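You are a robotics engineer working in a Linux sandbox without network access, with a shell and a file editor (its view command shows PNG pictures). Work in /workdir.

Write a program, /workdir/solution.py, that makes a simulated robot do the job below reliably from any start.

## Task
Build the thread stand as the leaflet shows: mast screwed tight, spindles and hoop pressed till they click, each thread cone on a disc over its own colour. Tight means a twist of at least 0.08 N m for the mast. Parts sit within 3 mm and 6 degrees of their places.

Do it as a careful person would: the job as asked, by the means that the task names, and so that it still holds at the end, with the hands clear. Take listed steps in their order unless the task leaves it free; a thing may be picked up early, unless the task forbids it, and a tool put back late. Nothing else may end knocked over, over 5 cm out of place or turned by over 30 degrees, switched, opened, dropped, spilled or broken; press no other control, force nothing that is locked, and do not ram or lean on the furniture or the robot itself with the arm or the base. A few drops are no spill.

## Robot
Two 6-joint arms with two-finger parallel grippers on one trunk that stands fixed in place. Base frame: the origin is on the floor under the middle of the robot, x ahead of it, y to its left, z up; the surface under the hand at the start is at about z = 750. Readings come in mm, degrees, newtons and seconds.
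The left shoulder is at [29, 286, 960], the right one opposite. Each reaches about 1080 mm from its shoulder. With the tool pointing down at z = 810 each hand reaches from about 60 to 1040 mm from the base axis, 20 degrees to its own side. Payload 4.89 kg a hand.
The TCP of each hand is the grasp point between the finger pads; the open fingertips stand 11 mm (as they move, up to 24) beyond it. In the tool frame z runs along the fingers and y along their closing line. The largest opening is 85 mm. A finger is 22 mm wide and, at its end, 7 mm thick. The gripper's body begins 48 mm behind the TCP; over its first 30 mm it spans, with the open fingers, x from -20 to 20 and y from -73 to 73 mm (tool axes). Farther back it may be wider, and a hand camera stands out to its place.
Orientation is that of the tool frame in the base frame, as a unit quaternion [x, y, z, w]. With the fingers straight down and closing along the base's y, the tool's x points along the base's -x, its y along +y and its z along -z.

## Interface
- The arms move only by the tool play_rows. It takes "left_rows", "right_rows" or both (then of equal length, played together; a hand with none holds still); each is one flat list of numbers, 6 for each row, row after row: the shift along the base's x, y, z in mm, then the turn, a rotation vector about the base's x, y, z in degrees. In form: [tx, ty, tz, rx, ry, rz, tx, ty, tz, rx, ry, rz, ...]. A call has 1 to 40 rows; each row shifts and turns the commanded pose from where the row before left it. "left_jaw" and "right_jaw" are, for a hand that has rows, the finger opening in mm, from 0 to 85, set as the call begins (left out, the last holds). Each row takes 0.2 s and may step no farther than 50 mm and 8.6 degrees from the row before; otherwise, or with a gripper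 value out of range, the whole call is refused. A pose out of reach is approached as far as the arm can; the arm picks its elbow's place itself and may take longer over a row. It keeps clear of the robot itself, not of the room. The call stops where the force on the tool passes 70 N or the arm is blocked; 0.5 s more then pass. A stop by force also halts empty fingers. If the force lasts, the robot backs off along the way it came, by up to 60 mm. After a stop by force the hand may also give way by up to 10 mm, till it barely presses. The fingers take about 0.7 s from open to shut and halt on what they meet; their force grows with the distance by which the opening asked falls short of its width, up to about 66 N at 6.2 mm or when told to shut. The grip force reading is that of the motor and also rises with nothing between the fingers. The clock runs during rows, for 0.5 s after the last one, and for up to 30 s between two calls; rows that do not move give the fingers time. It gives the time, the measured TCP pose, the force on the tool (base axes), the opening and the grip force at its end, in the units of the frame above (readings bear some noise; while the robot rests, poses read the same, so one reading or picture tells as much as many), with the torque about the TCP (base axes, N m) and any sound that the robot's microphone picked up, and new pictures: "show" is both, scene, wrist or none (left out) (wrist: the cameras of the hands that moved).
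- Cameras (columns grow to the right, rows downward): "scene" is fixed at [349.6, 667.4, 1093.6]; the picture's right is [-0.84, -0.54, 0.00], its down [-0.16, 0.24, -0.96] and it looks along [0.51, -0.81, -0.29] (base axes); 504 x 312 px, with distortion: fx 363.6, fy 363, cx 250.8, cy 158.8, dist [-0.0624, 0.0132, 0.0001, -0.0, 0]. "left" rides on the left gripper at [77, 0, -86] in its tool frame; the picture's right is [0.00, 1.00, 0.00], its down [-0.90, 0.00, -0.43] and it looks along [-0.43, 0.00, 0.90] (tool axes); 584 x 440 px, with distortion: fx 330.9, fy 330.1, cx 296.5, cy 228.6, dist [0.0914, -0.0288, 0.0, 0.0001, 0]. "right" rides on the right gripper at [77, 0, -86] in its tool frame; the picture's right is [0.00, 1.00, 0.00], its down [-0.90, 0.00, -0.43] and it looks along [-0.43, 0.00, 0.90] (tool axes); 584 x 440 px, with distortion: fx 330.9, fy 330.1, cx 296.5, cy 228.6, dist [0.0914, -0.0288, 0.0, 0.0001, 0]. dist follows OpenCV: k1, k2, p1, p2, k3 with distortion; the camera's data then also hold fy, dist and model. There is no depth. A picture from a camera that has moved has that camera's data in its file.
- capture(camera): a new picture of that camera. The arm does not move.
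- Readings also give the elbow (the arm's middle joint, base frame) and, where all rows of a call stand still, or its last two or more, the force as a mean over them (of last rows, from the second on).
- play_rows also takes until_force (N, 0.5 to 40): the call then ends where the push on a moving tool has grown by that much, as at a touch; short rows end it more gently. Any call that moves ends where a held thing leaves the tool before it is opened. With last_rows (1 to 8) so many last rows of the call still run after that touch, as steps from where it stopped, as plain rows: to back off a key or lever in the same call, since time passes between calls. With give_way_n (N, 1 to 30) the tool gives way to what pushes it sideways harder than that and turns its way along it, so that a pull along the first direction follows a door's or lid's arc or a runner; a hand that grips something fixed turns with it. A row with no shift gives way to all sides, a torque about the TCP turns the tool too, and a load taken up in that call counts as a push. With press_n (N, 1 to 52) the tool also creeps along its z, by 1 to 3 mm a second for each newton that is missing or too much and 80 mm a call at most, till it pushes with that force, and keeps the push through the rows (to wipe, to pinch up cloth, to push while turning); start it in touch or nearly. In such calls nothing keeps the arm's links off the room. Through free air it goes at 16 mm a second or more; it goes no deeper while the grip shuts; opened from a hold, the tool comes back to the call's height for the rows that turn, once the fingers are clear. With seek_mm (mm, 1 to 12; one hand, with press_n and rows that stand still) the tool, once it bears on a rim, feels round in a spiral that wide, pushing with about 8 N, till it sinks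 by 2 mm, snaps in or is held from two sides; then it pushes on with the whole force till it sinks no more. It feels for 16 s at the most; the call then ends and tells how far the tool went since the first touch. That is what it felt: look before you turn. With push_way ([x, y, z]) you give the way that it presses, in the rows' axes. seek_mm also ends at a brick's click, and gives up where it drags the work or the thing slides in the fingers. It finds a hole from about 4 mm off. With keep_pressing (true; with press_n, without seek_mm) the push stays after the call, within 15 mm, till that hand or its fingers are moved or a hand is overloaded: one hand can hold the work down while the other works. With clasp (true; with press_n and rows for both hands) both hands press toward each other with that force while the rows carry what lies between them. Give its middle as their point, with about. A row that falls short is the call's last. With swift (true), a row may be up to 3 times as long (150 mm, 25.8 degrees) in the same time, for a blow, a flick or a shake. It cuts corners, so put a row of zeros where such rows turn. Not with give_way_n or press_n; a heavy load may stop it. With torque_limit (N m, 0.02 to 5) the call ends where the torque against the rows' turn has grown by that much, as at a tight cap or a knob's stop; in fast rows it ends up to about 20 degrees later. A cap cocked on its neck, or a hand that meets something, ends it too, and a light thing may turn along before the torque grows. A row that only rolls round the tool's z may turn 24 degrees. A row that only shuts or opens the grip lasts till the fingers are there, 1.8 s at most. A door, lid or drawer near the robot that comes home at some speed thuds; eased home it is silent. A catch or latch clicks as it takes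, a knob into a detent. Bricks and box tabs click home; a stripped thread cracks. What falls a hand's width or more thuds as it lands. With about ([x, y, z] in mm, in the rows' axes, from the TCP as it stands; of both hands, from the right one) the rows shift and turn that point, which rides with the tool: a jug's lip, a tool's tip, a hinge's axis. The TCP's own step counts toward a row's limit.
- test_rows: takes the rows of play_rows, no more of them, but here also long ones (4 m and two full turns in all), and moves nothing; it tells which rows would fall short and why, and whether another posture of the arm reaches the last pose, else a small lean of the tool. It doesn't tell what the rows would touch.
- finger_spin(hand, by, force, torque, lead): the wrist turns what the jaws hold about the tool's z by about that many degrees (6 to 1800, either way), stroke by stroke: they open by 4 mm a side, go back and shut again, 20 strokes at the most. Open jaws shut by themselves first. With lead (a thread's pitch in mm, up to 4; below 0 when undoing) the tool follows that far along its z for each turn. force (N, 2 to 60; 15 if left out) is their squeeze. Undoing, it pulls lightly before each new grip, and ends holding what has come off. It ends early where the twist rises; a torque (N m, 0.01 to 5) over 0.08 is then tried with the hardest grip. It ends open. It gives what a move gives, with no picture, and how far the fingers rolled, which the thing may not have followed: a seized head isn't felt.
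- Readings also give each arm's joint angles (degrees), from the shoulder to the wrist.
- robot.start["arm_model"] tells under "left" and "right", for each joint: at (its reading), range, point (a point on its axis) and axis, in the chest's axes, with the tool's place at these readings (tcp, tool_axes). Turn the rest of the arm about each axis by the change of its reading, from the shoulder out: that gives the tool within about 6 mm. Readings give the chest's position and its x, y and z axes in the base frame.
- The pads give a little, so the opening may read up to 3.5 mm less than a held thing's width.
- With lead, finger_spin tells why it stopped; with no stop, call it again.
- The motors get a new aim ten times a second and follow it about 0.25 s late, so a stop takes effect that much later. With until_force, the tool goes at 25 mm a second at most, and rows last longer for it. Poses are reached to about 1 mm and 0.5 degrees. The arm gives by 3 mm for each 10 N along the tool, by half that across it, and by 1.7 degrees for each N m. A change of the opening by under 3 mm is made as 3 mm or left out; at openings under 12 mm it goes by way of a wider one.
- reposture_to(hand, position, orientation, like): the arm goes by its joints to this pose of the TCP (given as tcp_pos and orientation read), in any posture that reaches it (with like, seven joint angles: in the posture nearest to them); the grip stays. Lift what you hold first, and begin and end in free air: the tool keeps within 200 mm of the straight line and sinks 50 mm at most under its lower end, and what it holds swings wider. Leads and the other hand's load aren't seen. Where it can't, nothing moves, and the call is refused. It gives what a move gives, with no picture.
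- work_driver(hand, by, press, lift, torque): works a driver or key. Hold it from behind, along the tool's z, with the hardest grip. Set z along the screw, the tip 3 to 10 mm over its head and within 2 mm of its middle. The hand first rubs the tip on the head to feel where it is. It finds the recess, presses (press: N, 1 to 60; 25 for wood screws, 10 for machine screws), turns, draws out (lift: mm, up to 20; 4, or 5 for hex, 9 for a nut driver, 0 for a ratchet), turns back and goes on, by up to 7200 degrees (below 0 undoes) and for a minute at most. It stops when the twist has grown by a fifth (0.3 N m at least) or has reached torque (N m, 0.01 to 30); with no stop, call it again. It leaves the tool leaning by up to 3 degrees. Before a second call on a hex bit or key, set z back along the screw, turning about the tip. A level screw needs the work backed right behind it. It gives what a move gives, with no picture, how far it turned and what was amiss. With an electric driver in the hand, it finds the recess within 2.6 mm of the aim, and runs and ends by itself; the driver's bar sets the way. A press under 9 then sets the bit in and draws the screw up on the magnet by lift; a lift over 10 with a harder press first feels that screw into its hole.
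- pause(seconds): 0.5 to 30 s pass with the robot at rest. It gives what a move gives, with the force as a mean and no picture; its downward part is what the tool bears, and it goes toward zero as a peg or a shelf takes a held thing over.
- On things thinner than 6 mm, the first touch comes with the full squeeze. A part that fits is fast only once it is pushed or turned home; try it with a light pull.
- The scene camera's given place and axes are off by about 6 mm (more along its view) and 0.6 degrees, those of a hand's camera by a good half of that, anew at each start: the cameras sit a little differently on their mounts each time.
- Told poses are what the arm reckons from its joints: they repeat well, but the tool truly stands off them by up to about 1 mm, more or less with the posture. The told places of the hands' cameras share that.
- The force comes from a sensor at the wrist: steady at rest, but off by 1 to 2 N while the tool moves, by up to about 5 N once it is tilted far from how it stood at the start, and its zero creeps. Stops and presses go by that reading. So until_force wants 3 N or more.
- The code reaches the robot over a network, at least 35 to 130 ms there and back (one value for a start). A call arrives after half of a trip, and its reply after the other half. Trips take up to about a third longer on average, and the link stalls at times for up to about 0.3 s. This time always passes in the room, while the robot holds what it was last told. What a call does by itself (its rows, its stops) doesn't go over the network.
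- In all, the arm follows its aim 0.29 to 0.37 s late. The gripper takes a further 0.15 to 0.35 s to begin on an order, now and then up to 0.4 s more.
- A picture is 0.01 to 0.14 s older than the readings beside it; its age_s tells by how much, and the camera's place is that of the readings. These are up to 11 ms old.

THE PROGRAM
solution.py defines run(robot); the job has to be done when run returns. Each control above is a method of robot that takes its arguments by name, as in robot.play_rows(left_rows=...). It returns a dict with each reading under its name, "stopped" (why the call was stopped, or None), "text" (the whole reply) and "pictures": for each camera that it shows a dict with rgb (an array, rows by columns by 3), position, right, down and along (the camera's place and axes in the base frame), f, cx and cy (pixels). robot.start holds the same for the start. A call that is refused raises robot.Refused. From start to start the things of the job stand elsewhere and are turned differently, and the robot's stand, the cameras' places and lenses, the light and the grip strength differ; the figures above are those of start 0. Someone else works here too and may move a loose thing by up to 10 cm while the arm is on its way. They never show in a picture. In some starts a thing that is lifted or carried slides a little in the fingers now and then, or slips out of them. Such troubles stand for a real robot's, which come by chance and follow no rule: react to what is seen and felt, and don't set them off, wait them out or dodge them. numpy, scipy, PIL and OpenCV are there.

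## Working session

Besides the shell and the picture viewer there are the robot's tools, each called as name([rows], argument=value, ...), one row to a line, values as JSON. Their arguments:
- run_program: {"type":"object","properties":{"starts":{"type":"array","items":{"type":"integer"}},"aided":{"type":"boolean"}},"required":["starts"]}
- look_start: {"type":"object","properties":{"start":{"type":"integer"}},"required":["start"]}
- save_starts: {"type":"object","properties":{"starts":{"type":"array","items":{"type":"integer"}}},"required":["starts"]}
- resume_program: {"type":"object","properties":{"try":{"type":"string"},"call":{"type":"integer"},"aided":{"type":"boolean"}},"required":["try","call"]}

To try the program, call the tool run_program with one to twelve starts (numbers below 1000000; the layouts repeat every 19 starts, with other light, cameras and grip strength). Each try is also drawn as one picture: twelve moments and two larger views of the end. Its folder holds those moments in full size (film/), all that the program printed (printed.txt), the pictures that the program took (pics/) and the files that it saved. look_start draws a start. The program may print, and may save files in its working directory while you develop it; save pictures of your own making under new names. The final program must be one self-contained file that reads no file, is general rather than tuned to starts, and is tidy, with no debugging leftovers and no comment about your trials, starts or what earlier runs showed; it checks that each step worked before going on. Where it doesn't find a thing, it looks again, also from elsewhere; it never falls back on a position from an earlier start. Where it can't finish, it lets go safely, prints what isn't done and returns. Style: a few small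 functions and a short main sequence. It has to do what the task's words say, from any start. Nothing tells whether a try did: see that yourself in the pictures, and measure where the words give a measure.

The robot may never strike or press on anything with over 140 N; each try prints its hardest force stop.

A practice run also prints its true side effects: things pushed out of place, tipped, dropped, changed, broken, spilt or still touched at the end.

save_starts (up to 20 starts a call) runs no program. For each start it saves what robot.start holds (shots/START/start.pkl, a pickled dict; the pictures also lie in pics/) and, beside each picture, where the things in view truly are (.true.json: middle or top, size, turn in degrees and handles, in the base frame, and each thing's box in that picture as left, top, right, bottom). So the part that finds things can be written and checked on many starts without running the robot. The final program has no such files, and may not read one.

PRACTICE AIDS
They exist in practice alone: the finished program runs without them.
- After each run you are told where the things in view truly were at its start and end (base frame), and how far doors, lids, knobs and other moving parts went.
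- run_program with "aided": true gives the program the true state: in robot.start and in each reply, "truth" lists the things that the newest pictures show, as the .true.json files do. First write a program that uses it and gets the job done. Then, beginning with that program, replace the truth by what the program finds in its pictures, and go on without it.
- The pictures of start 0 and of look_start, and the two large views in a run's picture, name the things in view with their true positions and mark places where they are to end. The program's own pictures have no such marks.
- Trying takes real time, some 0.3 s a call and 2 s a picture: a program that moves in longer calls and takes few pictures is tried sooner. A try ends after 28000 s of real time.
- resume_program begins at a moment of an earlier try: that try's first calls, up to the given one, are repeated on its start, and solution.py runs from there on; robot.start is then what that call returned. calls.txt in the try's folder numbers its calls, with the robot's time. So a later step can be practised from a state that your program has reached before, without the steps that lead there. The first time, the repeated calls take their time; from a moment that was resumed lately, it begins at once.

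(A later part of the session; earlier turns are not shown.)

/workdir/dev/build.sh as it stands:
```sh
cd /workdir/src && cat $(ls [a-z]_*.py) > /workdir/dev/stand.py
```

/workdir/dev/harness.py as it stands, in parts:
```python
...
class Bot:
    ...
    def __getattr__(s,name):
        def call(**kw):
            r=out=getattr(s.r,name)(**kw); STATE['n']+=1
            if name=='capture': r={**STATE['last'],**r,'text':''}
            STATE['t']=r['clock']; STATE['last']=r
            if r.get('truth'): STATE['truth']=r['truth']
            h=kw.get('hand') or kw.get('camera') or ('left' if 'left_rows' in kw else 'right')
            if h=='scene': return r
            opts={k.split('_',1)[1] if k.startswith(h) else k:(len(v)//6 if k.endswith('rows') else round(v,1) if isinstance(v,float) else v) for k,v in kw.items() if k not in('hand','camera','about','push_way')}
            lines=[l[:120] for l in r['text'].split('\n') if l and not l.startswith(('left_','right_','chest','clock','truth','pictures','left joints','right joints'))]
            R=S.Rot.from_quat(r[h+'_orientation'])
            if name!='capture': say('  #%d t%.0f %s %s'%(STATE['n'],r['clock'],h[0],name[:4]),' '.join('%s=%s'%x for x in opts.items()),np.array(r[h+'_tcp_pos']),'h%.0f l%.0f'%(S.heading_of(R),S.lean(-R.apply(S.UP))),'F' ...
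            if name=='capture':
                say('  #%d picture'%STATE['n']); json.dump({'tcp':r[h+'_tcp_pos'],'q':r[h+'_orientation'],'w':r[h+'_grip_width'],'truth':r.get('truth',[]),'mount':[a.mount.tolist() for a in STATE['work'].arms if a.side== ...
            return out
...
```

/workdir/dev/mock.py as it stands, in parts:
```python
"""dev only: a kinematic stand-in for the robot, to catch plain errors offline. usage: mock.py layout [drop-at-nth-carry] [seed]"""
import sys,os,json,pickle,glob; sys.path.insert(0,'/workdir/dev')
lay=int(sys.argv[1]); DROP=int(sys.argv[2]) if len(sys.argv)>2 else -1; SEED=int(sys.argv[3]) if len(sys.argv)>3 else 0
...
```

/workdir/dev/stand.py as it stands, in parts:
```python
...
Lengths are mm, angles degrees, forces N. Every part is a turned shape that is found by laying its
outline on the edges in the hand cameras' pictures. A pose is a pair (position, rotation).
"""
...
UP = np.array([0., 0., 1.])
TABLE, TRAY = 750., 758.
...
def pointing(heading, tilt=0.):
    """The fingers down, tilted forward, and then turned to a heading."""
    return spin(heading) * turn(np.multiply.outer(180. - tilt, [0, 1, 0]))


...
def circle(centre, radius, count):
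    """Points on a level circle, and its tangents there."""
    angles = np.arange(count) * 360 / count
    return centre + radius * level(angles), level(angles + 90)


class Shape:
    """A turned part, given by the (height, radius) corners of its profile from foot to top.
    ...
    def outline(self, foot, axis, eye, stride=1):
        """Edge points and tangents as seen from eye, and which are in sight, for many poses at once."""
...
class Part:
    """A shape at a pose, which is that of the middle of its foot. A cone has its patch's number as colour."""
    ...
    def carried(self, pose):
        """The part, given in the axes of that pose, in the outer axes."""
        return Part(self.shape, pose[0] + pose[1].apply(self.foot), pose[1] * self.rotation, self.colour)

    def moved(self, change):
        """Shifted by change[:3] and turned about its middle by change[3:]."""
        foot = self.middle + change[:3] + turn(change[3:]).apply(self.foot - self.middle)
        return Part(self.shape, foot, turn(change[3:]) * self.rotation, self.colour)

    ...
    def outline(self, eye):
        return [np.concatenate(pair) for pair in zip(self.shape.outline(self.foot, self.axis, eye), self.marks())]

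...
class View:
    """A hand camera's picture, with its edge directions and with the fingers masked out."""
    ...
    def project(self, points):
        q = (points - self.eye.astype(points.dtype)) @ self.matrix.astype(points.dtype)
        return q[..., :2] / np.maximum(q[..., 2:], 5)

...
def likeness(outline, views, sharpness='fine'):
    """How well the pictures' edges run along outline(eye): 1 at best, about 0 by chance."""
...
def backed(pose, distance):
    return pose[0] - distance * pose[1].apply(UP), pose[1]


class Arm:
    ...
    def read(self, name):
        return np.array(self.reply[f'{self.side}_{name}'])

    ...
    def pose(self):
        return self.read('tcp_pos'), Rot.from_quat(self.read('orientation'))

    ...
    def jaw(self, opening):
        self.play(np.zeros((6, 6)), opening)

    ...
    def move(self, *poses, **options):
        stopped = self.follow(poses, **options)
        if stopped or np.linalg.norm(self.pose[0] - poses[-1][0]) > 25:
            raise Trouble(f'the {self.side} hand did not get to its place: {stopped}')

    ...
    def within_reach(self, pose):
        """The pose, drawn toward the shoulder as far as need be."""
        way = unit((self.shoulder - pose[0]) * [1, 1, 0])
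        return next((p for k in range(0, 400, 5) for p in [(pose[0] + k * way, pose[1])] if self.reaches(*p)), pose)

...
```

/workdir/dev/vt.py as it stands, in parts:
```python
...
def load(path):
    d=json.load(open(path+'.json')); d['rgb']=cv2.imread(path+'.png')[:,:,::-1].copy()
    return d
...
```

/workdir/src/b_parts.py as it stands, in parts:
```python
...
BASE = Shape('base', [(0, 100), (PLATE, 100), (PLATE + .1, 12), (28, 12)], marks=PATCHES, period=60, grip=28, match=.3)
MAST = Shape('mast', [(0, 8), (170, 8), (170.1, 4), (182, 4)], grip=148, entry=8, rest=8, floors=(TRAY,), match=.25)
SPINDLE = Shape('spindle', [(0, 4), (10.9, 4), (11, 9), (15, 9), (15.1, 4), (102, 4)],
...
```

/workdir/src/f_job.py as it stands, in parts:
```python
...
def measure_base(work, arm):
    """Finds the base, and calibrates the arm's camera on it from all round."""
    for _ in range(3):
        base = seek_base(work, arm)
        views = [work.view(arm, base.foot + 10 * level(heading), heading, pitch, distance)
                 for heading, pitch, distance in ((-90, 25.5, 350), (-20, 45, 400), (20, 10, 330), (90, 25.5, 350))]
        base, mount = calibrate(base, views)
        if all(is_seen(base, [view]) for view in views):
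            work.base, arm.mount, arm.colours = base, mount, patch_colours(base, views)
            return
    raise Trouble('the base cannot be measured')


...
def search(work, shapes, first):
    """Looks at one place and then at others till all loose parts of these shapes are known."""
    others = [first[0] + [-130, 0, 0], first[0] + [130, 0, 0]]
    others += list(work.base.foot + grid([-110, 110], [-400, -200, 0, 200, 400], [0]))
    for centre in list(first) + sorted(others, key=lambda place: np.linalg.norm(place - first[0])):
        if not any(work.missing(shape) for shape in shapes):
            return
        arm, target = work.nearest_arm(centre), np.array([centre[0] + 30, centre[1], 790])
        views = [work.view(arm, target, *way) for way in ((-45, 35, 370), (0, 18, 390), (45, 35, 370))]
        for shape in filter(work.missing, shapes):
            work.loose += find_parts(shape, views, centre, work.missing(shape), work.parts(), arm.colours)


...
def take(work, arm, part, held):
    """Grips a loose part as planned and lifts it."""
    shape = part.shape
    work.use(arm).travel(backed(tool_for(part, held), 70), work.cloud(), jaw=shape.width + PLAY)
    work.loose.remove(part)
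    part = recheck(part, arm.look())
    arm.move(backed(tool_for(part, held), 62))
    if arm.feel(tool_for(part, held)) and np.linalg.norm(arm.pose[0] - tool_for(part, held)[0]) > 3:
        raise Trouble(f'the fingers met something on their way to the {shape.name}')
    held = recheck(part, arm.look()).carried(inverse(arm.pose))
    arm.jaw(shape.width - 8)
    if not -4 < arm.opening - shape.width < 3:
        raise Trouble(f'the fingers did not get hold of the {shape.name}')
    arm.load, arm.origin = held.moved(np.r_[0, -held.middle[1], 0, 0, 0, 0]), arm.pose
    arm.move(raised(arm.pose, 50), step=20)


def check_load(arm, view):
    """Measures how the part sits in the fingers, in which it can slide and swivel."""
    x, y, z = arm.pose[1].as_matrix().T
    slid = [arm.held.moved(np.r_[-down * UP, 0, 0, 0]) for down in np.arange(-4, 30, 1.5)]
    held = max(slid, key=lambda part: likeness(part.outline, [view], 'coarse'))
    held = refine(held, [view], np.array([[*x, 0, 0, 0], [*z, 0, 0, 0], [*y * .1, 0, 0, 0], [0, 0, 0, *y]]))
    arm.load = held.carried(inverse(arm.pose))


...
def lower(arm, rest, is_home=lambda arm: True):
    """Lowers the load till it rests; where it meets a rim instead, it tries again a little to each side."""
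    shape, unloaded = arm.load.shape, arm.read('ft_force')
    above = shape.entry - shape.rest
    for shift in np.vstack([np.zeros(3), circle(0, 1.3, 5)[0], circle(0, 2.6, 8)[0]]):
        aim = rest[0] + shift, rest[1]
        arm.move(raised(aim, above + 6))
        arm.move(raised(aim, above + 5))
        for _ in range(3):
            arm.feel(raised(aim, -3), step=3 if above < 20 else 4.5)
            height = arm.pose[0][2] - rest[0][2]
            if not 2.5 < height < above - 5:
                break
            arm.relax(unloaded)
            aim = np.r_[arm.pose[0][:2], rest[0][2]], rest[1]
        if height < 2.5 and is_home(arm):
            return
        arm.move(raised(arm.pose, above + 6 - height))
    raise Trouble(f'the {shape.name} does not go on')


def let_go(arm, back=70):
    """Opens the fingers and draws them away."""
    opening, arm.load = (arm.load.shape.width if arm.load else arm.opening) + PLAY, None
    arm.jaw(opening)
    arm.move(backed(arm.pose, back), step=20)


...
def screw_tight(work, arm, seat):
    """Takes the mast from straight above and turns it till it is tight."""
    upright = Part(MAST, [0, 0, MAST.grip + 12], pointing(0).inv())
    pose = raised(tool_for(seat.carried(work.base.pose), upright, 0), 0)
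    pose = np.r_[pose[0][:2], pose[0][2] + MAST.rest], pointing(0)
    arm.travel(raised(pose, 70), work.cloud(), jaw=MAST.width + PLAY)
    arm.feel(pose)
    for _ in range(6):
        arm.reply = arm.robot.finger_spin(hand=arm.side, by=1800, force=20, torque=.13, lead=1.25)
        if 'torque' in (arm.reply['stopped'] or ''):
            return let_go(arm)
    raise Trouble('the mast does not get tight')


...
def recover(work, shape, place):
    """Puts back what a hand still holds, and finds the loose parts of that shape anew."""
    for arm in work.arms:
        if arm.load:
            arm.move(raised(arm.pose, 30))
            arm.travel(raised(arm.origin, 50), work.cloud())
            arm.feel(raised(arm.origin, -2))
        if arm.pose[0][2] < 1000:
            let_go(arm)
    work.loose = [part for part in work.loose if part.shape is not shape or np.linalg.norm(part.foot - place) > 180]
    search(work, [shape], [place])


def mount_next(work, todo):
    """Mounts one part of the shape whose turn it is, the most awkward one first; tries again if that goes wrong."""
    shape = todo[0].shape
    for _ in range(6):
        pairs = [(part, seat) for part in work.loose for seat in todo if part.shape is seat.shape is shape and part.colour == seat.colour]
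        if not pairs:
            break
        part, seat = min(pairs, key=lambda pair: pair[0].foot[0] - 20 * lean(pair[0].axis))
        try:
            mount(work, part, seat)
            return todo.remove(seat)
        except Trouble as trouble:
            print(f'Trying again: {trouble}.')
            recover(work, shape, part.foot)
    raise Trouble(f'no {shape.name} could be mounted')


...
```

View /workdir/tmp/a.png

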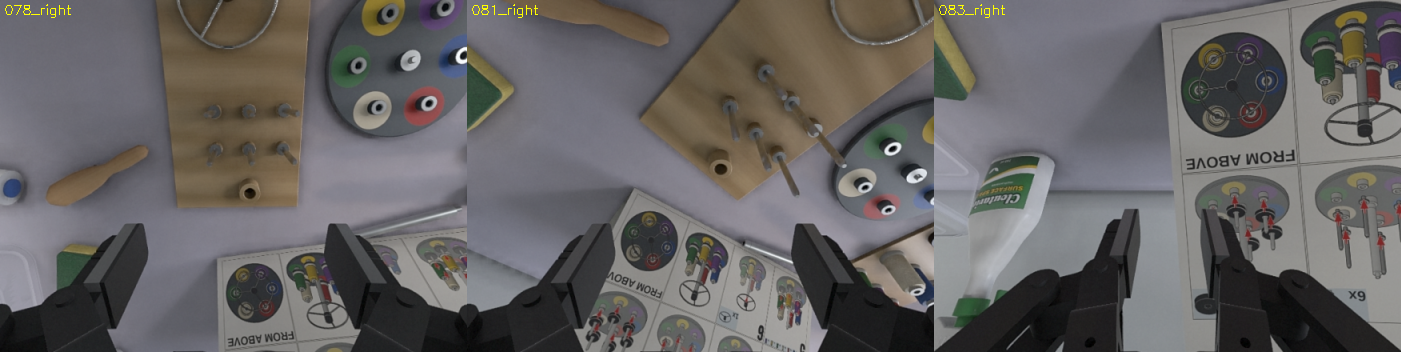

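```bash
cd /workdir; cat > dev/tv.py <<'E'
import sys; sys.path.insert(0,'/workdir/dev')
import json, glob, time, os, numpy as np, cv2
import stand as S
from stand import *
np.set_printoptions(precision=2,suppress=True,linewidth=170)
def pic(path):
    d=json.load(open(path+'.json')); d['rgb']=cv2.imread(path+'.png')[:,:,::-1].copy()
    for k in ('position','right','down','along'): d[k]=np.array(d[k])
    return d
def cap(run,n,mount=None):
    """the view of capture call n of a run"""
    run=glob.glob('/workdir/runs/'+run+'*')[0] if not run.startswith('/') else run
    cs=sorted(glob.glob(run+'/c[0-9]*.json'),key=lambda f:int(os.path.basename(f)[1:-5])); ps=sorted([p for p in glob.glob(run+'/pics/*.png') if not os.path.basename(p).startswith('000')],key=lambda f:int(os.path.basename(f).split('_')[0]))
    f=run+'/c%03d.json'%n; c=json.load(open(f)); d=pic(ps[cs.index(f)][:-4]); pose=(np.array(c['tcp']),Rot.from_quat(c['q']))
    v=View(d,pose,min(max(c['w'],0),85),np.array(c['mount']) if mount is None else mount); v.pose=pose; v.truth=c['truth']; v.w=c['w']
    return v
def draw(v,parts=(),sc=2,box=None,mask=False,crop=None):
    im=np.clip(v.image*1.25,0,255)
    if mask: im[v.free<.5]=im[v.free<.5]*.7+[70,0,0]
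    im=cv2.resize(im.astype(np.uint8),None,fx=sc,fy=sc,interpolation=cv2.INTER_CUBIC); U=[]
    for p in parts:
        P,T,s=p.outline(v.eye) if hasattr(p,'outline') else p
        uv=(v.project(P[s])+.5)*sc-.5; U.append(uv)
        for q in uv:
            if np.abs(q).max()<1e4: cv2.circle(im,(int(round(q[0]*8)),int(round(q[1]*8))),8,(0,255,255),-1,cv2.LINE_AA,3)
    if crop: x0,y0,x1,y1=[int(c*sc) for c in crop]; return im[y0:y1,x0:x1]
    if box and U:
        uv=np.vstack(U); lo=np.maximum(uv.min(0)-box,0).astype(int); hi=np.maximum(uv.max(0)+box,lo+2).astype(int); im=im[lo[1]:hi[1],lo[0]:hi[0]]
    return im
def tile(ims,cols=None):
    cols=cols or len(ims); h=max(i.shape[0] for i in ims); w=max(i.shape[1] for i in ims)
    ims=[cv2.copyMakeBorder(i,0,h-i.shape[0],0,w-i.shape[1],0) if i.size else np.zeros((h,w,3),np.uint8) for i in ims]
    while len(ims)%cols: ims.append(np.zeros_like(ims[0]))
    return np.vstack([np.hstack(ims[i:i+cols]) for i in range(0,len(ims),cols)])
def save(im,n='a'): cv2.imwrite('/workdir/tmp/%s.png'%n,np.ascontiguousarray(im[:,:,::-1]))
E
grep -n -B3 -A2 check_load runs/012_start19/log.txt | sed 's/\["[a-z]* joints allow[^"]*"\]//' | cut -c1-160 | head -12;  grep -n -B8 -m1 "jaw=8.0" runs/012_start19/log.txt | cut -c1-120
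```

```text
85-  #51 t136 r play rows=5 [ 885.0 -250.8  968.9] h2 l0 F [ 0.2 -0.5 -1.1] Mz -0.01 w 16.0 30.8 
86-  #52 t141 r play rows=17 [726.4 -32.4 966.2] h-4 l0 F [ 0.2 -0.6  0.2] Mz 0.01 w 16.0 30.5 
87-  #53 picture
88:check_load [  0.0  -0.3 185.4] ax[ 0.5 -0.0] mast[726.0 -32.3 780.8] l0 h-5 m0.41 
89-check_base True base[725.5 -31.1 749.0] l0 h-15 err[-0.5 -1.1 -1.0] m0.88 
90-hover rest [727.1 -30.9 970.4] 
--
212-  #155 t398 r play rows=5 [ 884.0 -251.5  967.6] h-4 l0 F [-0.8  0.2 -2.0] Mz -0.03 w 16.0 27.0 
213-  #156 t402 r play rows=17 [725.2 -31.6 964.7] h1 l0 F [ 0.3 -0.5 -1.1] Mz -0.01 w 16.0 27.6 
214-  #157 picture
215:check_load [  0.1  -1.0 183.9] ax[-0.2  0.2] mast[725.1 -31.5 780.8] l0 h5 m0.42 
216-check_base True base[725.6 -31.1 749.3] l0 h-15 err[-0.4 -1.1 -0.7] m0.88 
76-plan mast[ 884.7 -251.1  758.0] l0 h0 -> right held [  0.0   0.0 160.4] t0 
77-  #45 t126 r play rows=17 jaw=32.0 [ 884.4 -250.1  988.4] h1 l0 F [ 0.0 -0.2 -0.1] Mz 0.0 w 31.5 0.1 ["right joints a
78-  #46 picture
79-recheck mast[ 884.7 -250.7  758.0] l0 h0 d[-0.0  0.4] m0.56 
80-  #47 t128 r play rows=3 [ 885.2 -250.9  980.4] h1 l0 F [-0.6 -0.3  0.8] Mz 0.0 w 31.5 0.0 ["right joints allow a tur
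81-  #48 t132 r play until_force=5 rows=16 [ 885.0 -250.9  919.0] h1 l0 F [ 0.2 -0.1  0.8] Mz 0.0 w 31.5 0.0 ["right joi
82-  #49 picture
83-recheck mast[ 884.2 -250.6  758.0] l0 h0 d[-0.5  0.1] m0.56 
84:  #50 t135 r play rows=6 jaw=8.0 [ 885.0 -250.9  919.2] h2 l0 F [-0.1 -0.1  0.8] Mz 0.01 w 16.0 31.1 ["right joints a
```

```bash
cd /workdir; cat > tmp/t.py <<'E'
from tv import *
v=cap('012_start19',53); u=cap('012_start19',49)
m=Part(MAST,[0,0,161],pointing(0).inv())
c=(230,20,360,330)
save(tile([draw(u,[],2.5,crop=c),draw(v,[],2.5,crop=c),draw(v,[m.carried(v.pose)],2.5,mask=True,crop=c)]))
for d in range(-4,30,2): 
    p=m.carried(v.pose).moved(np.r_[0,0,-d,0,0,0]); print(d,'%.2f %.2f'%(likeness(p.outline,[v],'coarse'),likeness(p.outline,[v])),end=' | ')
E
PYTHONPATH=dev python3 tmp/t.py
```

```text
Traceback (most recent call last):
  File "/workdir/tmp/t.py", line 1, in <module>
    from tv import *
  File "/workdir/dev/tv.py", line 2, in <module>
    import json, glob, time, os, numpy as np, cv2
ModuleNotFoundError: No module named 'cv2'
```

View /workdir/tmp/a.png

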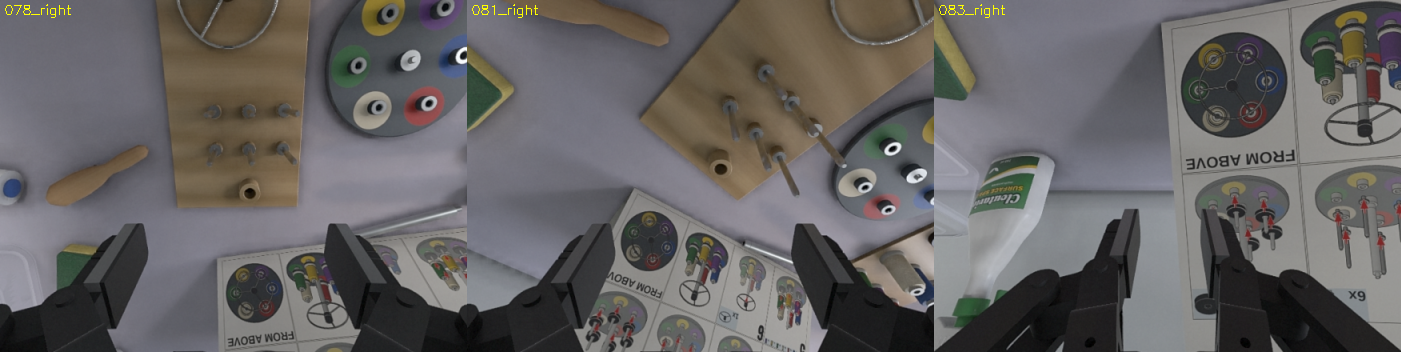

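```bash
cd /workdir; echo $PYTHONPATH; cat > dev/py <<'E'
#!/bin/sh
export OMP_NUM_THREADS=1
PYTHONPATH=$PYTHONPATH:/workdir/dev exec python3 "$@"
E
chmod +x dev/py; dev/py tmp/t.py
```

```text
-4 0.16 0.27 | -2 0.15 0.21 | 0 0.23 0.29 | 2 0.24 0.26 | 4 0.22 0.27 | 6 0.18 0.25 | 8 0.18 0.26 | 10 0.19 0.27 | 12 0.19 0.26 | 14 0.21 0.29 | 16 0.19 0.27 | 18 0.23 0.32 | 20 0.23 0.31 | 22 0.26 0.34 | 24 0.31 0.40 | 26 0.33 0.41 | 28 0.29 0.37 | 
```

View /workdir/tmp/a.png

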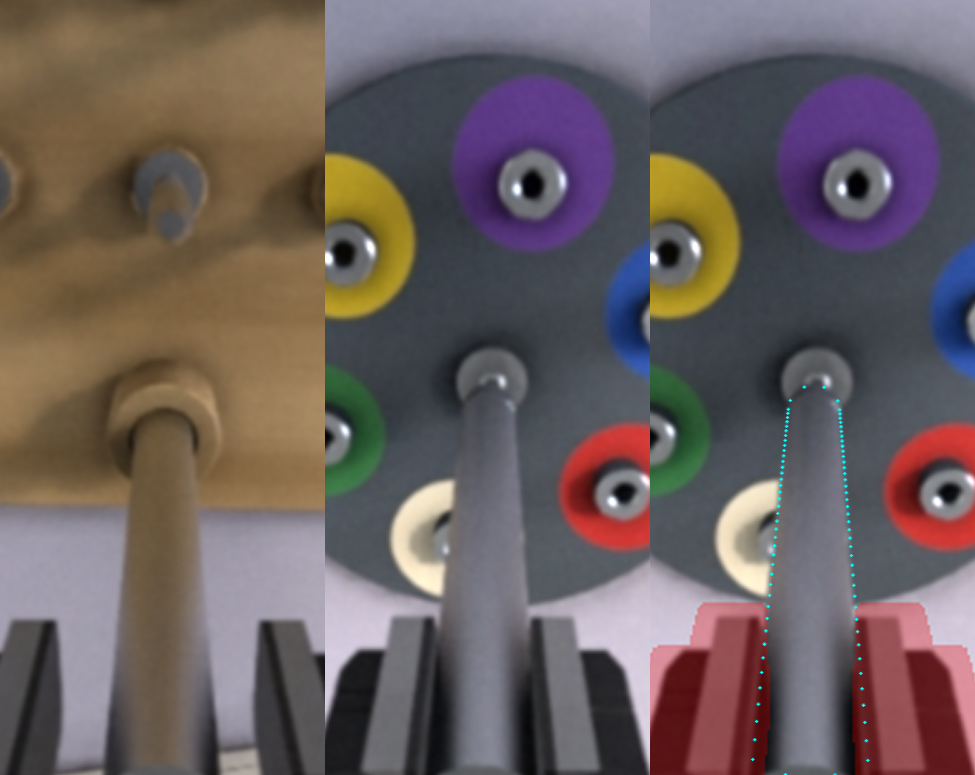

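```bash
cd /workdir; cat > tmp/t.py <<'E'
from tv import *
v=cap('012_start19',53); u=cap('012_start19',49)
m=Part(MAST,[0,0,161],pointing(0).inv())
c=(220,230,370,440)
save(tile([draw(u,[],2.2,crop=c),draw(v,[],2.2,crop=c),draw(v,[m.carried(v.pose)],2.2,mask=True,crop=c)]))
E
dev/py tmp/t.py
```

```text
(no output)
```

View /workdir/tmp/a.png

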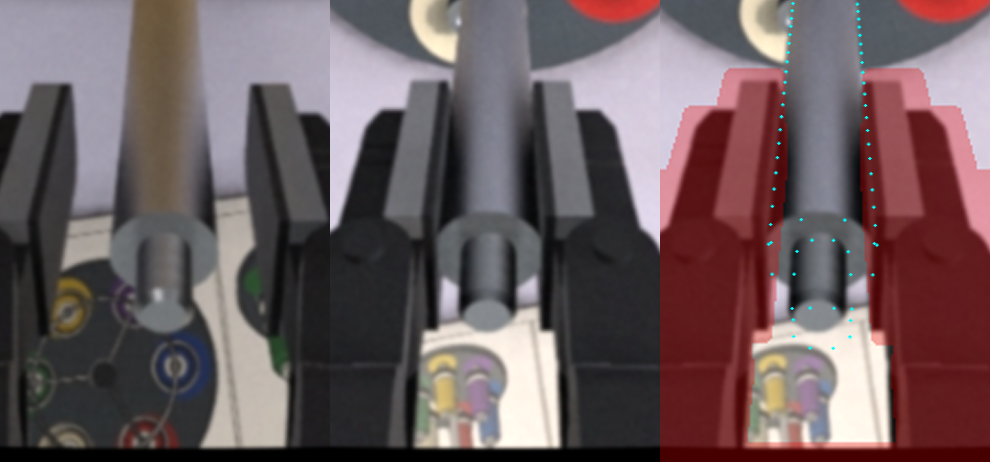

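```bash
cd /workdir; cat > tmp/t.py <<'E'
from tv import *
from scipy.optimize import minimize
sets=[('012_start19',[31,33,35,46,49],[884.5,-250.8]),('012_start25',[31,33,35,48,51],[886,-149.6])]
import re
def caps(run):
    return sorted(int(os.path.basename(f)[1:-5]) for f in glob.glob('/workdir/runs/%s/c[0-9]*.json'%run))
print(caps('012_start19')[:22],caps('012_start22')[:22])
for run,ns,xy in sets:
    cs=caps(run); k=cs.index(ns[-2]); ns=[c for c in cs if 28<c<37]+ns[-2:]
    vs=[cap(run,n) for n in ns]
    def part(x):
        sh=Shape('m',[(0,x[2]),(x[3],x[2]),(x[3]+.1,x[4]),(x[5]-.8,x[4]),(x[5],x[6])]); return Part(sh,[x[0],x[1],758])
    x0=np.array([*xy,8,170,3.8,180,3.2])
    f=lambda x:-sum(likeness(part(x).outline,[v])*w for v,w in zip(vs,[1]*(len(vs)-2)+[3,3]))
    best=min((minimize(f,x0+np.r_[0,0,0,a,0,b,0],method='Nelder-Mead',options=dict(initial_simplex=x0+np.r_[0,0,0,a,0,b,0]+np.vstack([np.zeros(7),np.diag([.7,.7,.3,1,.3,1,.3])]),maxfev=300)) for a,b in((0,0),(-2,-2),(-1,1))),key=lambda r:r.fun)
    print(run,ns,best.x,[round(float(likeness(part(best.x).outline,[v])),2) for v in vs],vs[-1].eye-vs[-1].pose[0])
E
dev/py tmp/t.py
```

```text
[3, 5, 7, 9, 11, 14, 16, 18, 20, 22, 24, 26, 28, 31, 33, 35, 37, 44, 46, 49, 53, 144] [3, 5, 7, 9, 11, 14, 16, 18, 20, 22, 24, 26, 28, 31, 33, 35, 37, 44, 46, 49, 55, 57]
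012_start19 [31, 33, 35, 46, 49] [ 884.63 -250.59    7.71  169.67    4.29  180.63    2.63] [0.55, 0.51, 0.49, 0.68, 0.66] [-79.91  -0.55  88.16]
012_start25 [31, 33, 35, 48, 51] [ 886.15 -149.52    7.69  169.97    4.26  181.1     2.69] [0.51, 0.51, 0.47, 0.71, 0.69] [-77.87  -2.37  92.36]
```

```bash
cd /workdir; python3 - <<'E'
import re
def sub(f,a,b):
    s=open(f).read(); assert a in s,(f,a); open(f,'w').write(s.replace(a,b))
sub('src/b_parts.py',"[(0, 8), (170, 8), (170.1, 4), (182, 4)], grip=148, entry=8, rest=8, floors=(TRAY,), match=.25)","[(0, 7.8), (170, 7.8), (170.1, 4), (179.5, 4), (181, 2.7)], grip=130, entry=8, rest=8, floors=(TRAY,), match=.33)")
sub('src/f_job.py',"    arm.jaw(shape.width - 8)\n    if not","    arm.jaw(0 if shape.width < 20 else shape.width - 10)\n    if not")
sub('src/f_job.py',"""    slid = [arm.held.moved(np.r_[-down * UP, 0, 0, 0]) for down in np.arange(-4, 30, 1.5)]
    held = max(slid, key=lambda part: likeness(part.outline, [view], 'coarse'))
""","""    slid = [arm.held.moved(np.r_[-down * UP, 0, 0, 0]) for down in np.arange(-4, 30, 1.)]
    held = max(slid, key=lambda part: likeness(part.outline, [view]) - .005 * np.linalg.norm(part.foot - arm.held.foot))
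""")
sub('src/f_job.py',"MAST.grip + 12]","160]")
sub('src/f_job.py',"arm.move(backed(arm.pose, back), step=20)","arm.move(arm.within_reach(backed(arm.pose, back)), step=20)")
sub('src/f_job.py',"recover(work, shape, part.foot)","recover(work, shape, min((arm.pose[0] for arm in work.arms), key=lambda p: -p[0]) * [1, 1, 0] + TABLE * UP)")
sub('src/f_job.py',"    for _ in range(6):\n        pairs","    for _ in range(3):\n        pairs")
sub('src/f_job.py',"circle(0, 1.3, 5)[0], circle(0, 2.6, 8)[0]]","circle(0, 1.3, 4)[0]]")
sub('src/f_job.py',"for centre in list(first) + sorted(others, key=lambda place: np.linalg.norm(place - first[0])):","for centre in list(first) + sorted(others, key=lambda place: np.linalg.norm(place - first[0]))[:2]:")
sub('src/f_job.py',"if part.shape is not shape or np.linalg.norm(part.foot - place) > 180]","if part.shape is not shape or np.linalg.norm(part.foot - place) > 150]")
sub('dev/harness.py',"'left joints','right joints'))]","'left joints','right joints')) and 'joints allow' not in l]")
E
grep -n "joints allow" runs/012_start25/log.txt | head -1 | cat -A | cut -c100-220; sh dev/build.sh
```

```text
t joints allow a turn about the tool's z of: [150.0, -190.0]"]$
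```

run_program(starts=[19,22,25,27,28,30], aided=true)

```text
start 19: the program ran to its end; ended at 194 s after 84 calls; force stops 0; side effects: none; picture: runs/013_start19/film.png
truly, at the start (base frame, mm): thread stand base middle [826.0, -34.0, 768.0], turned -79.0 degrees; cone disc middle [650.0, 268.0, 763.0], turned -90.0 degrees; purple thread cone middle [877.0, 200.0, 792.0], turned -90.0 degrees; cone disc middle [650.0, 200.0, 763.0], turned -90.0 degrees; yellow thread cone middle [805.0, 268.0, 792.0], turned -90.0 degrees; cone disc middle [635.0, 126.0, 763.0], turned 176.0 degrees; green thread cone middle [877.0, 132.0, 792.0], turned -90.0 degrees; cone disc middle [712.0, 277.0, 763.0], turned -155.0 degrees; cream thread cone middle [805.0, 132.0, 792.0], turned -90.0 degrees; cone disc middle [722.0, 200.0, 763.0], turned -90.0 degrees; red thread cone middle [860.0, 283.0, 792.0], turned 86.0 degrees; cone disc middle [722.0, 132.0, 763.0], turned -90.0 degrees; blue thread cone middle [805.0, 200.0, 792.0], turned -90.0 degrees; spindle middle [765.0, -200.0, 813.0], turned -90.0 degrees; spindle middle [765.0, -250.0, 813.0], turned -90.0 degrees; spindle middle [765.0, -300.0, 813.0], turned -90.0 degrees
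truly, at the end (base frame, mm): thread stand base middle [727.0, -29.0, 768.0], turned -79.0 degrees; cone disc middle [650.0, 268.0, 763.0], turned -90.0 degrees; purple thread cone middle [877.0, 200.0, 792.0], turned -90.0 degrees; cone disc middle [650.0, 200.0, 763.0], turned -90.0 degrees; yellow thread cone middle [805.0, 268.0, 792.0], turned -90.0 degrees; cone disc middle [635.0, 126.0, 763.0], turned 176.0 degrees; green thread cone middle [877.0, 132.0, 792.0], turned -90.0 degrees; cone disc middle [712.0, 277.0, 763.0], turned -155.0 degrees; cream thread cone middle [805.0, 132.0, 792.0], turned -90.0 degrees; cone disc middle [722.0, 200.0, 763.0], turned -90.0 degrees; red thread cone middle [860.0, 283.0, 792.0], turned 86.0 degrees; cone disc middle [722.0, 132.0, 763.0], turned -90.0 degrees; blue thread cone middle [805.0, 200.0, 792.0], turned -90.0 degrees; spindle middle [765.0, -200.0, 813.0], turned -90.0 degrees; spindle middle [765.0, -250.0, 813.0], turned -90.0 degrees; spindle middle [765.0, -300.0, 813.0], turned -90.0 degrees
Trying again: the mast does not go on.
Trying again: there is no way to take the mast.
Trying again: there is no way to take the mast.
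(robot))
         ~~~~~~~~~~~~~~~^^^^^^^^^^^^
  File "/workdir/dev/stand.py", line 965, in run
    mount_next(work, todo)
    ~~~~~~~~~~^^^^^^^^^^^^
  File "/workdir/dev/stand.py", line 953, in mount_next
    raise Trouble(f'no {shape.name} could be mounted')
stand.Trouble: no mast could be mounted

start 22: the program ran to its end; ended at 239 s after 94 calls; force stops 0; side effects: none; picture: runs/013_start22/film.png
truly, at the start (base frame, mm): thread stand base middle [814.0, -95.0, 768.0], turned -92.0 degrees; cone disc middle [650.0, 218.0, 763.0], turned -90.0 degrees; purple thread cone middle [877.0, 150.0, 792.0], turned -90.0 degrees; cone disc middle [633.0, 153.0, 763.0], turned -110.0 degrees; yellow thread cone middle [800.0, 249.0, 792.0], turned -14.0 degrees; cone disc middle [650.0, 82.0, 763.0], turned -90.0 degrees; green thread cone middle [877.0, 82.0, 792.0], turned -90.0 degrees; cone disc middle [722.0, 218.0, 763.0], turned -90.0 degrees; cream thread cone middle [805.0, 82.0, 792.0], turned -90.0 degrees; cone disc middle [722.0, 150.0, 763.0], turned -90.0 degrees; red thread cone middle [877.0, 218.0, 792.0], turned -90.0 degrees; cone disc middle [740.0, 88.0, 763.0], turned 64.0 degrees; blue thread cone middle [818.0, 189.0, 792.0], turned -5.0 degrees; spindle middle [765.0, -250.0, 813.0], turned -90.0 degrees; spindle middle [765.0, -300.0, 813.0], turned -90.0 degrees; spindle middle [765.0, -350.0, 813.0], turned -90.0 degrees
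truly, at the end (base frame, mm): thread stand base middle [675.0, -90.0, 768.0], turned -93.0 degrees; cone disc middle [650.0, 218.0, 763.0], turned -90.0 degrees; purple thread cone middle [877.0, 150.0, 792.0], turned -90.0 degrees; cone disc middle [633.0, 153.0, 763.0], turned -110.0 degrees; yellow thread cone middle [800.0, 249.0, 792.0], turned -14.0 degrees; cone disc middle [650.0, 82.0, 763.0], turned -90.0 degrees; green thread cone middle [877.0, 82.0, 792.0], turned -90.0 degrees; cone disc middle [722.0, 218.0, 763.0], turned -90.0 degrees; cream thread cone middle [805.0, 82.0, 792.0], turned -90.0 degrees; cone disc middle [722.0, 150.0, 763.0], turned -90.0 degrees; red thread cone middle [877.0, 218.0, 792.0], turned -90.0 degrees; cone disc middle [740.0, 88.0, 763.0], turned 64.0 degrees; blue thread cone middle [818.0, 189.0, 792.0], turned -5.0 degrees; spindle middle [765.0, -250.0, 813.0], turned -90.0 degrees; spindle middle [765.0, -300.0, 813.0], turned -90.0 degrees; spindle middle [765.0, -350.0, 813.0], turned -90.0 degrees
Trying again: the mast does not go on.
Trying again: there is no way to take the mast.
Trying again: there is no way to take the mast.
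(robot))
         ~~~~~~~~~~~~~~~^^^^^^^^^^^^
  File "/workdir/dev/stand.py", line 965, in run
    mount_next(work, todo)
    ~~~~~~~~~~^^^^^^^^^^^^
  File "/workdir/dev/stand.py", line 953, in mount_next
    raise Trouble(f'no {shape.name} could be mounted')
stand.Trouble: no mast could be mounted

start 25: the program ran to its end; ended at 1122 s after 471 calls; force stops 0; side effects: none; picture: runs/013_start25/film.png
truly, at the start (base frame, mm): thread stand base middle [827.0, 61.0, 768.0], turned -86.0 degrees; cone disc middle [650.0, 368.0, 763.0], turned -90.0 degrees; purple thread cone middle [877.0, 300.0, 792.0], turned -90.0 degrees; cone disc middle [650.0, 300.0, 763.0], turned -90.0 degrees; yellow thread cone middle [788.0, 365.0, 792.0], turned -116.0 degrees; cone disc middle [650.0, 232.0, 763.0], turned -90.0 degrees; green thread cone middle [877.0, 232.0, 792.0], turned -90.0 degrees; cone disc middle [722.0, 368.0, 763.0], turned -90.0 degrees; cream thread cone middle [805.0, 232.0, 792.0], turned -90.0 degrees; cone disc middle [722.0, 300.0, 763.0], turned -90.0 degrees; red thread cone middle [877.0, 368.0, 792.0], turned -90.0 degrees; cone disc middle [722.0, 232.0, 763.0], turned -90.0 degrees; blue thread cone middle [800.0, 288.0, 792.0], turned -96.0 degrees; spindle middle [764.0, -101.0, 813.0], turned -89.0 degrees; spindle middle [765.0, -151.0, 813.0], turned -89.0 degrees; spindle middle [766.0, -201.0, 813.0], turned -89.0 degrees
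truly, at the end (base frame, mm): thread stand base middle [705.0, 56.0, 768.0], turned -87.0 degrees; cone disc middle [701.0, 120.0, 786.0], turned -164.0 degrees; purple thread cone middle [648.0, 84.0, 826.0], turned -147.0 degrees; cone disc middle [758.0, 91.0, 786.0], turned -162.0 degrees; yellow thread cone middle [651.0, 20.0, 826.0], turned -83.0 degrees; cone disc middle [761.0, 27.0, 786.0], turned -39.0 degrees; green thread cone middle [708.0, -7.0, 826.0], turned -37.0 degrees; cone disc middle [708.0, -8.0, 786.0], turned 4.0 degrees; cream thread cone middle [761.0, 27.0, 825.0], turned -177.0 degrees; cone disc middle [651.0, 21.0, 786.0], turned -15.0 degrees; red thread cone middle [758.0, 91.0, 826.0], turned 133.0 degrees; cone disc middle [647.0, 86.0, 786.0], turned -163.0 degrees; blue thread cone middle [701.0, 120.0, 825.0], turned -132.0 degrees; spindle middle [708.0, -8.0, 817.0], turned -40.0 degrees; spindle middle [758.0, 91.0, 817.0], turned -96.0 degrees; spindle middle [701.0, 120.0, 817.0], turned -72.0 degrees
Trying again: the spindle does not go on.
Trying again: the spindle is not where it was.

start 27: the program ran to its end; ended at 304 s after 113 calls; force stops 0; side effects: none; picture: runs/013_start27/film.png
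truly, at the start (base frame, mm): thread stand base middle [647.0, -36.0, 768.0], turned -100.0 degrees; cone disc middle [550.0, 268.0, 763.0], turned -90.0 degrees; purple thread cone middle [796.0, 225.0, 792.0], turned -91.0 degrees; cone disc middle [550.0, 200.0, 763.0], turned -90.0 degrees; yellow thread cone middle [705.0, 268.0, 792.0], turned -90.0 degrees; cone disc middle [538.0, 138.0, 763.0], turned 171.0 degrees; green thread cone middle [808.0, 106.0, 792.0], turned -70.0 degrees; cone disc middle [613.0, 298.0, 763.0], turned 27.0 degrees; cream thread cone middle [705.0, 132.0, 792.0], turned -90.0 degrees; cone disc middle [622.0, 200.0, 763.0], turned -90.0 degrees; red thread cone middle [803.0, 296.0, 792.0], turned 135.0 degrees; cone disc middle [622.0, 132.0, 763.0], turned -90.0 degrees; blue thread cone middle [705.0, 200.0, 792.0], turned -90.0 degrees; spindle middle [665.0, -200.0, 813.0], turned -90.0 degrees; spindle middle [665.0, -250.0, 813.0], turned -90.0 degrees; spindle middle [665.0, -300.0, 813.0], turned -90.0 degrees
truly, at the end (base frame, mm): thread stand base middle [647.0, -36.0, 768.0], turned -100.0 degrees; cone disc middle [550.0, 268.0, 763.0], turned -90.0 degrees; purple thread cone middle [796.0, 225.0, 792.0], turned -91.0 degrees; cone disc middle [550.0, 200.0, 763.0], turned -90.0 degrees; yellow thread cone middle [705.0, 268.0, 792.0], turned -90.0 degrees; cone disc middle [538.0, 138.0, 763.0], turned 171.0 degrees; green thread cone middle [805.0, 106.0, 792.0], turned -70.0 degrees; cone disc middle [613.0, 298.0, 763.0], turned 27.0 degrees; cream thread cone middle [705.0, 132.0, 792.0], turned -90.0 degrees; cone disc middle [622.0, 200.0, 763.0], turned -90.0 degrees; red thread cone middle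 [803.0, 296.0, 792.0], turned 135.0 degrees; cone disc middle [622.0, 132.0, 763.0], turned -90.0 degrees; blue thread cone middle [705.0, 200.0, 792.0], turned -90.0 degrees; spindle middle [665.0, -200.0, 813.0], turned -90.0 degrees; spindle middle [665.0, -250.0, 813.0], turned -90.0 degrees; spindle middle [665.0, -300.0, 813.0], turned -90.0 degrees
Trying again: the mast does not go on.
Trying again: the fingers met something on their way to the mast.
Trying again: the fingers met something on their way to the mast.
(robot))
         ~~~~~~~~~~~~~~~^^^^^^^^^^^^
  File "/workdir/dev/stand.py", line 965, in run
    mount_next(work, todo)
    ~~~~~~~~~~^^^^^^^^^^^^
  File "/workdir/dev/stand.py", line 953, in mount_next
    raise Trouble(f'no {shape.name} could be mounted')
stand.Trouble: no mast could be mounted

start 28: the program ran to its end; ended at 193 s after 76 calls; force stops 0; side effects: none; picture: runs/013_start28/film.png
truly, at the start (base frame, mm): thread stand base middle [866.0, 20.0, 768.0], turned -91.0 degrees; cone disc middle [700.0, 318.0, 763.0], turned -90.0 degrees; purple thread cone middle [927.0, 250.0, 792.0], turned -90.0 degrees; cone disc middle [700.0, 250.0, 763.0], turned -90.0 degrees; yellow thread cone middle [855.0, 318.0, 792.0], turned -90.0 degrees; cone disc middle [700.0, 182.0, 763.0], turned -90.0 degrees; green thread cone middle [942.0, 184.0, 792.0], turned -99.0 degrees; cone disc middle [772.0, 318.0, 763.0], turned -90.0 degrees; cream thread cone middle [855.0, 182.0, 792.0], turned -90.0 degrees; cone disc middle [772.0, 250.0, 763.0], turned -90.0 degrees; red thread cone middle [919.0, 349.0, 792.0], turned 5.0 degrees; cone disc middle [772.0, 182.0, 763.0], turned -90.0 degrees; blue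 thread cone middle [836.0, 249.0, 792.0], turned -159.0 degrees; spindle middle [815.0, -150.0, 813.0], turned -90.0 degrees; spindle middle [815.0, -200.0, 813.0], turned -90.0 degrees; spindle middle [815.0, -250.0, 813.0], turned -90.0 degrees
truly, at the end (base frame, mm): thread stand base middle [735.0, 16.0, 768.0], turned -87.0 degrees; cone disc middle [700.0, 318.0, 763.0], turned -90.0 degrees; purple thread cone middle [927.0, 250.0, 792.0], turned -90.0 degrees; cone disc middle [700.0, 250.0, 763.0], turned -90.0 degrees; yellow thread cone middle [855.0, 318.0, 792.0], turned -90.0 degrees; cone disc middle [700.0, 182.0, 763.0], turned -90.0 degrees; green thread cone middle [942.0, 184.0, 792.0], turned -99.0 degrees; cone disc middle [772.0, 318.0, 763.0], turned -90.0 degrees; cream thread cone middle [855.0, 182.0, 792.0], turned -90.0 degrees; cone disc middle [772.0, 250.0, 763.0], turned -90.0 degrees; red thread cone middle [919.0, 349.0, 792.0], turned 5.0 degrees; cone disc middle [772.0, 182.0, 763.0], turned -90.0 degrees; blue thread cone middle [836.0, 249.0, 792.0], turned -159.0 degrees; spindle middle [822.0, -117.0, 813.0], turned -21.0 degrees; spindle middle [869.0, -135.0, 813.0], turned -21.0 degrees; spindle middle [916.0, -153.0, 813.0], turned -22.0 degrees
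Trying again: the mast does not get tight.
(robot))
         ~~~~~~~~~~~~~~~^^^^^^^^^^^^
  File "/workdir/dev/stand.py", line 965, in run
    mount_next(work, todo)
    ~~~~~~~~~~^^^^^^^^^^^^
  File "/workdir/dev/stand.py", line 953, in mount_next
    raise Trouble(f'no {shape.name} could be mounted')
stand.Trouble: no mast could be mounted

start 30: the program ran to its end; ended at 310 s after 122 calls; force stops 0; side effects: none; picture: runs/013_start30/film.png
truly, at the start (base frame, mm): thread stand base middle [770.0, 20.0, 768.0], turned -88.0 degrees; cone disc middle [600.0, 332.0, 763.0], turned -90.0 degrees; purple thread cone middle [827.0, 264.0, 792.0], turned -90.0 degrees; cone disc middle [600.0, 264.0, 763.0], turned -90.0 degrees; yellow thread cone middle [755.0, 332.0, 792.0], turned -90.0 degrees; cone disc middle [601.0, 196.0, 763.0], turned -90.0 degrees; green thread cone middle [825.0, 186.0, 792.0], turned 7.0 degrees; cone disc middle [669.0, 350.0, 763.0], turned 96.0 degrees; cream thread cone middle [756.0, 196.0, 792.0], turned -90.0 degrees; cone disc middle [672.0, 264.0, 763.0], turned -90.0 degrees; red thread cone middle [827.0, 332.0, 792.0], turned -90.0 degrees; cone disc middle [698.0, 201.0, 763.0], turned 169.0 degrees; blue thread cone middle [738.0, 266.0, 792.0], turned 136.0 degrees; spindle middle [731.0, -147.0, 813.0], turned -91.0 degrees; spindle middle [730.0, -197.0, 813.0], turned -91.0 degrees; spindle middle [729.0, -247.0, 813.0], turned -91.0 degrees
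truly, at the end (base frame, mm): thread stand base middle [732.0, 18.0, 768.0], turned -87.0 degrees; cone disc middle [600.0, 332.0, 763.0], turned -90.0 degrees; purple thread cone middle [827.0, 264.0, 792.0], turned -90.0 degrees; cone disc middle [600.0, 264.0, 763.0], turned -90.0 degrees; yellow thread cone middle [755.0, 332.0, 792.0], turned -90.0 degrees; cone disc middle [601.0, 196.0, 763.0], turned -90.0 degrees; green thread cone middle [825.0, 186.0, 792.0], turned 7.0 degrees; cone disc middle [669.0, 350.0, 763.0], turned 96.0 degrees; cream thread cone middle [756.0, 196.0, 792.0], turned -90.0 degrees; cone disc middle [672.0, 264.0, 763.0], turned -90.0 degrees; red thread cone middle [827.0, 332.0, 792.0], turned -90.0 degrees; cone disc middle [698.0, 201.0, 763.0], turned 169.0 degrees; blue thread cone middle [738.0, 266.0, 792.0], turned 136.0 degrees; spindle middle [728.0, -154.0, 813.0], turned -93.0 degrees; spindle middle [726.0, -204.0, 813.0], turned -93.0 degrees; spindle middle [723.0, -254.0, 813.0], turned -93.0 degrees
Trying again: the mast does not go on.
Trying again: the fingers met something on their way to the mast.
Trying again: the mast slipped out of the fingers.
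(robot))
         ~~~~~~~~~~~~~~~^^^^^^^^^^^^
  File "/workdir/dev/stand.py", line 965, in run
    mount_next(work, todo)
    ~~~~~~~~~~^^^^^^^^^^^^
  File "/workdir/dev/stand.py", line 953, in mount_next
    raise Trouble(f'no {shape.name} could be mounted')
stand.Trouble: no mast could be mounted
```

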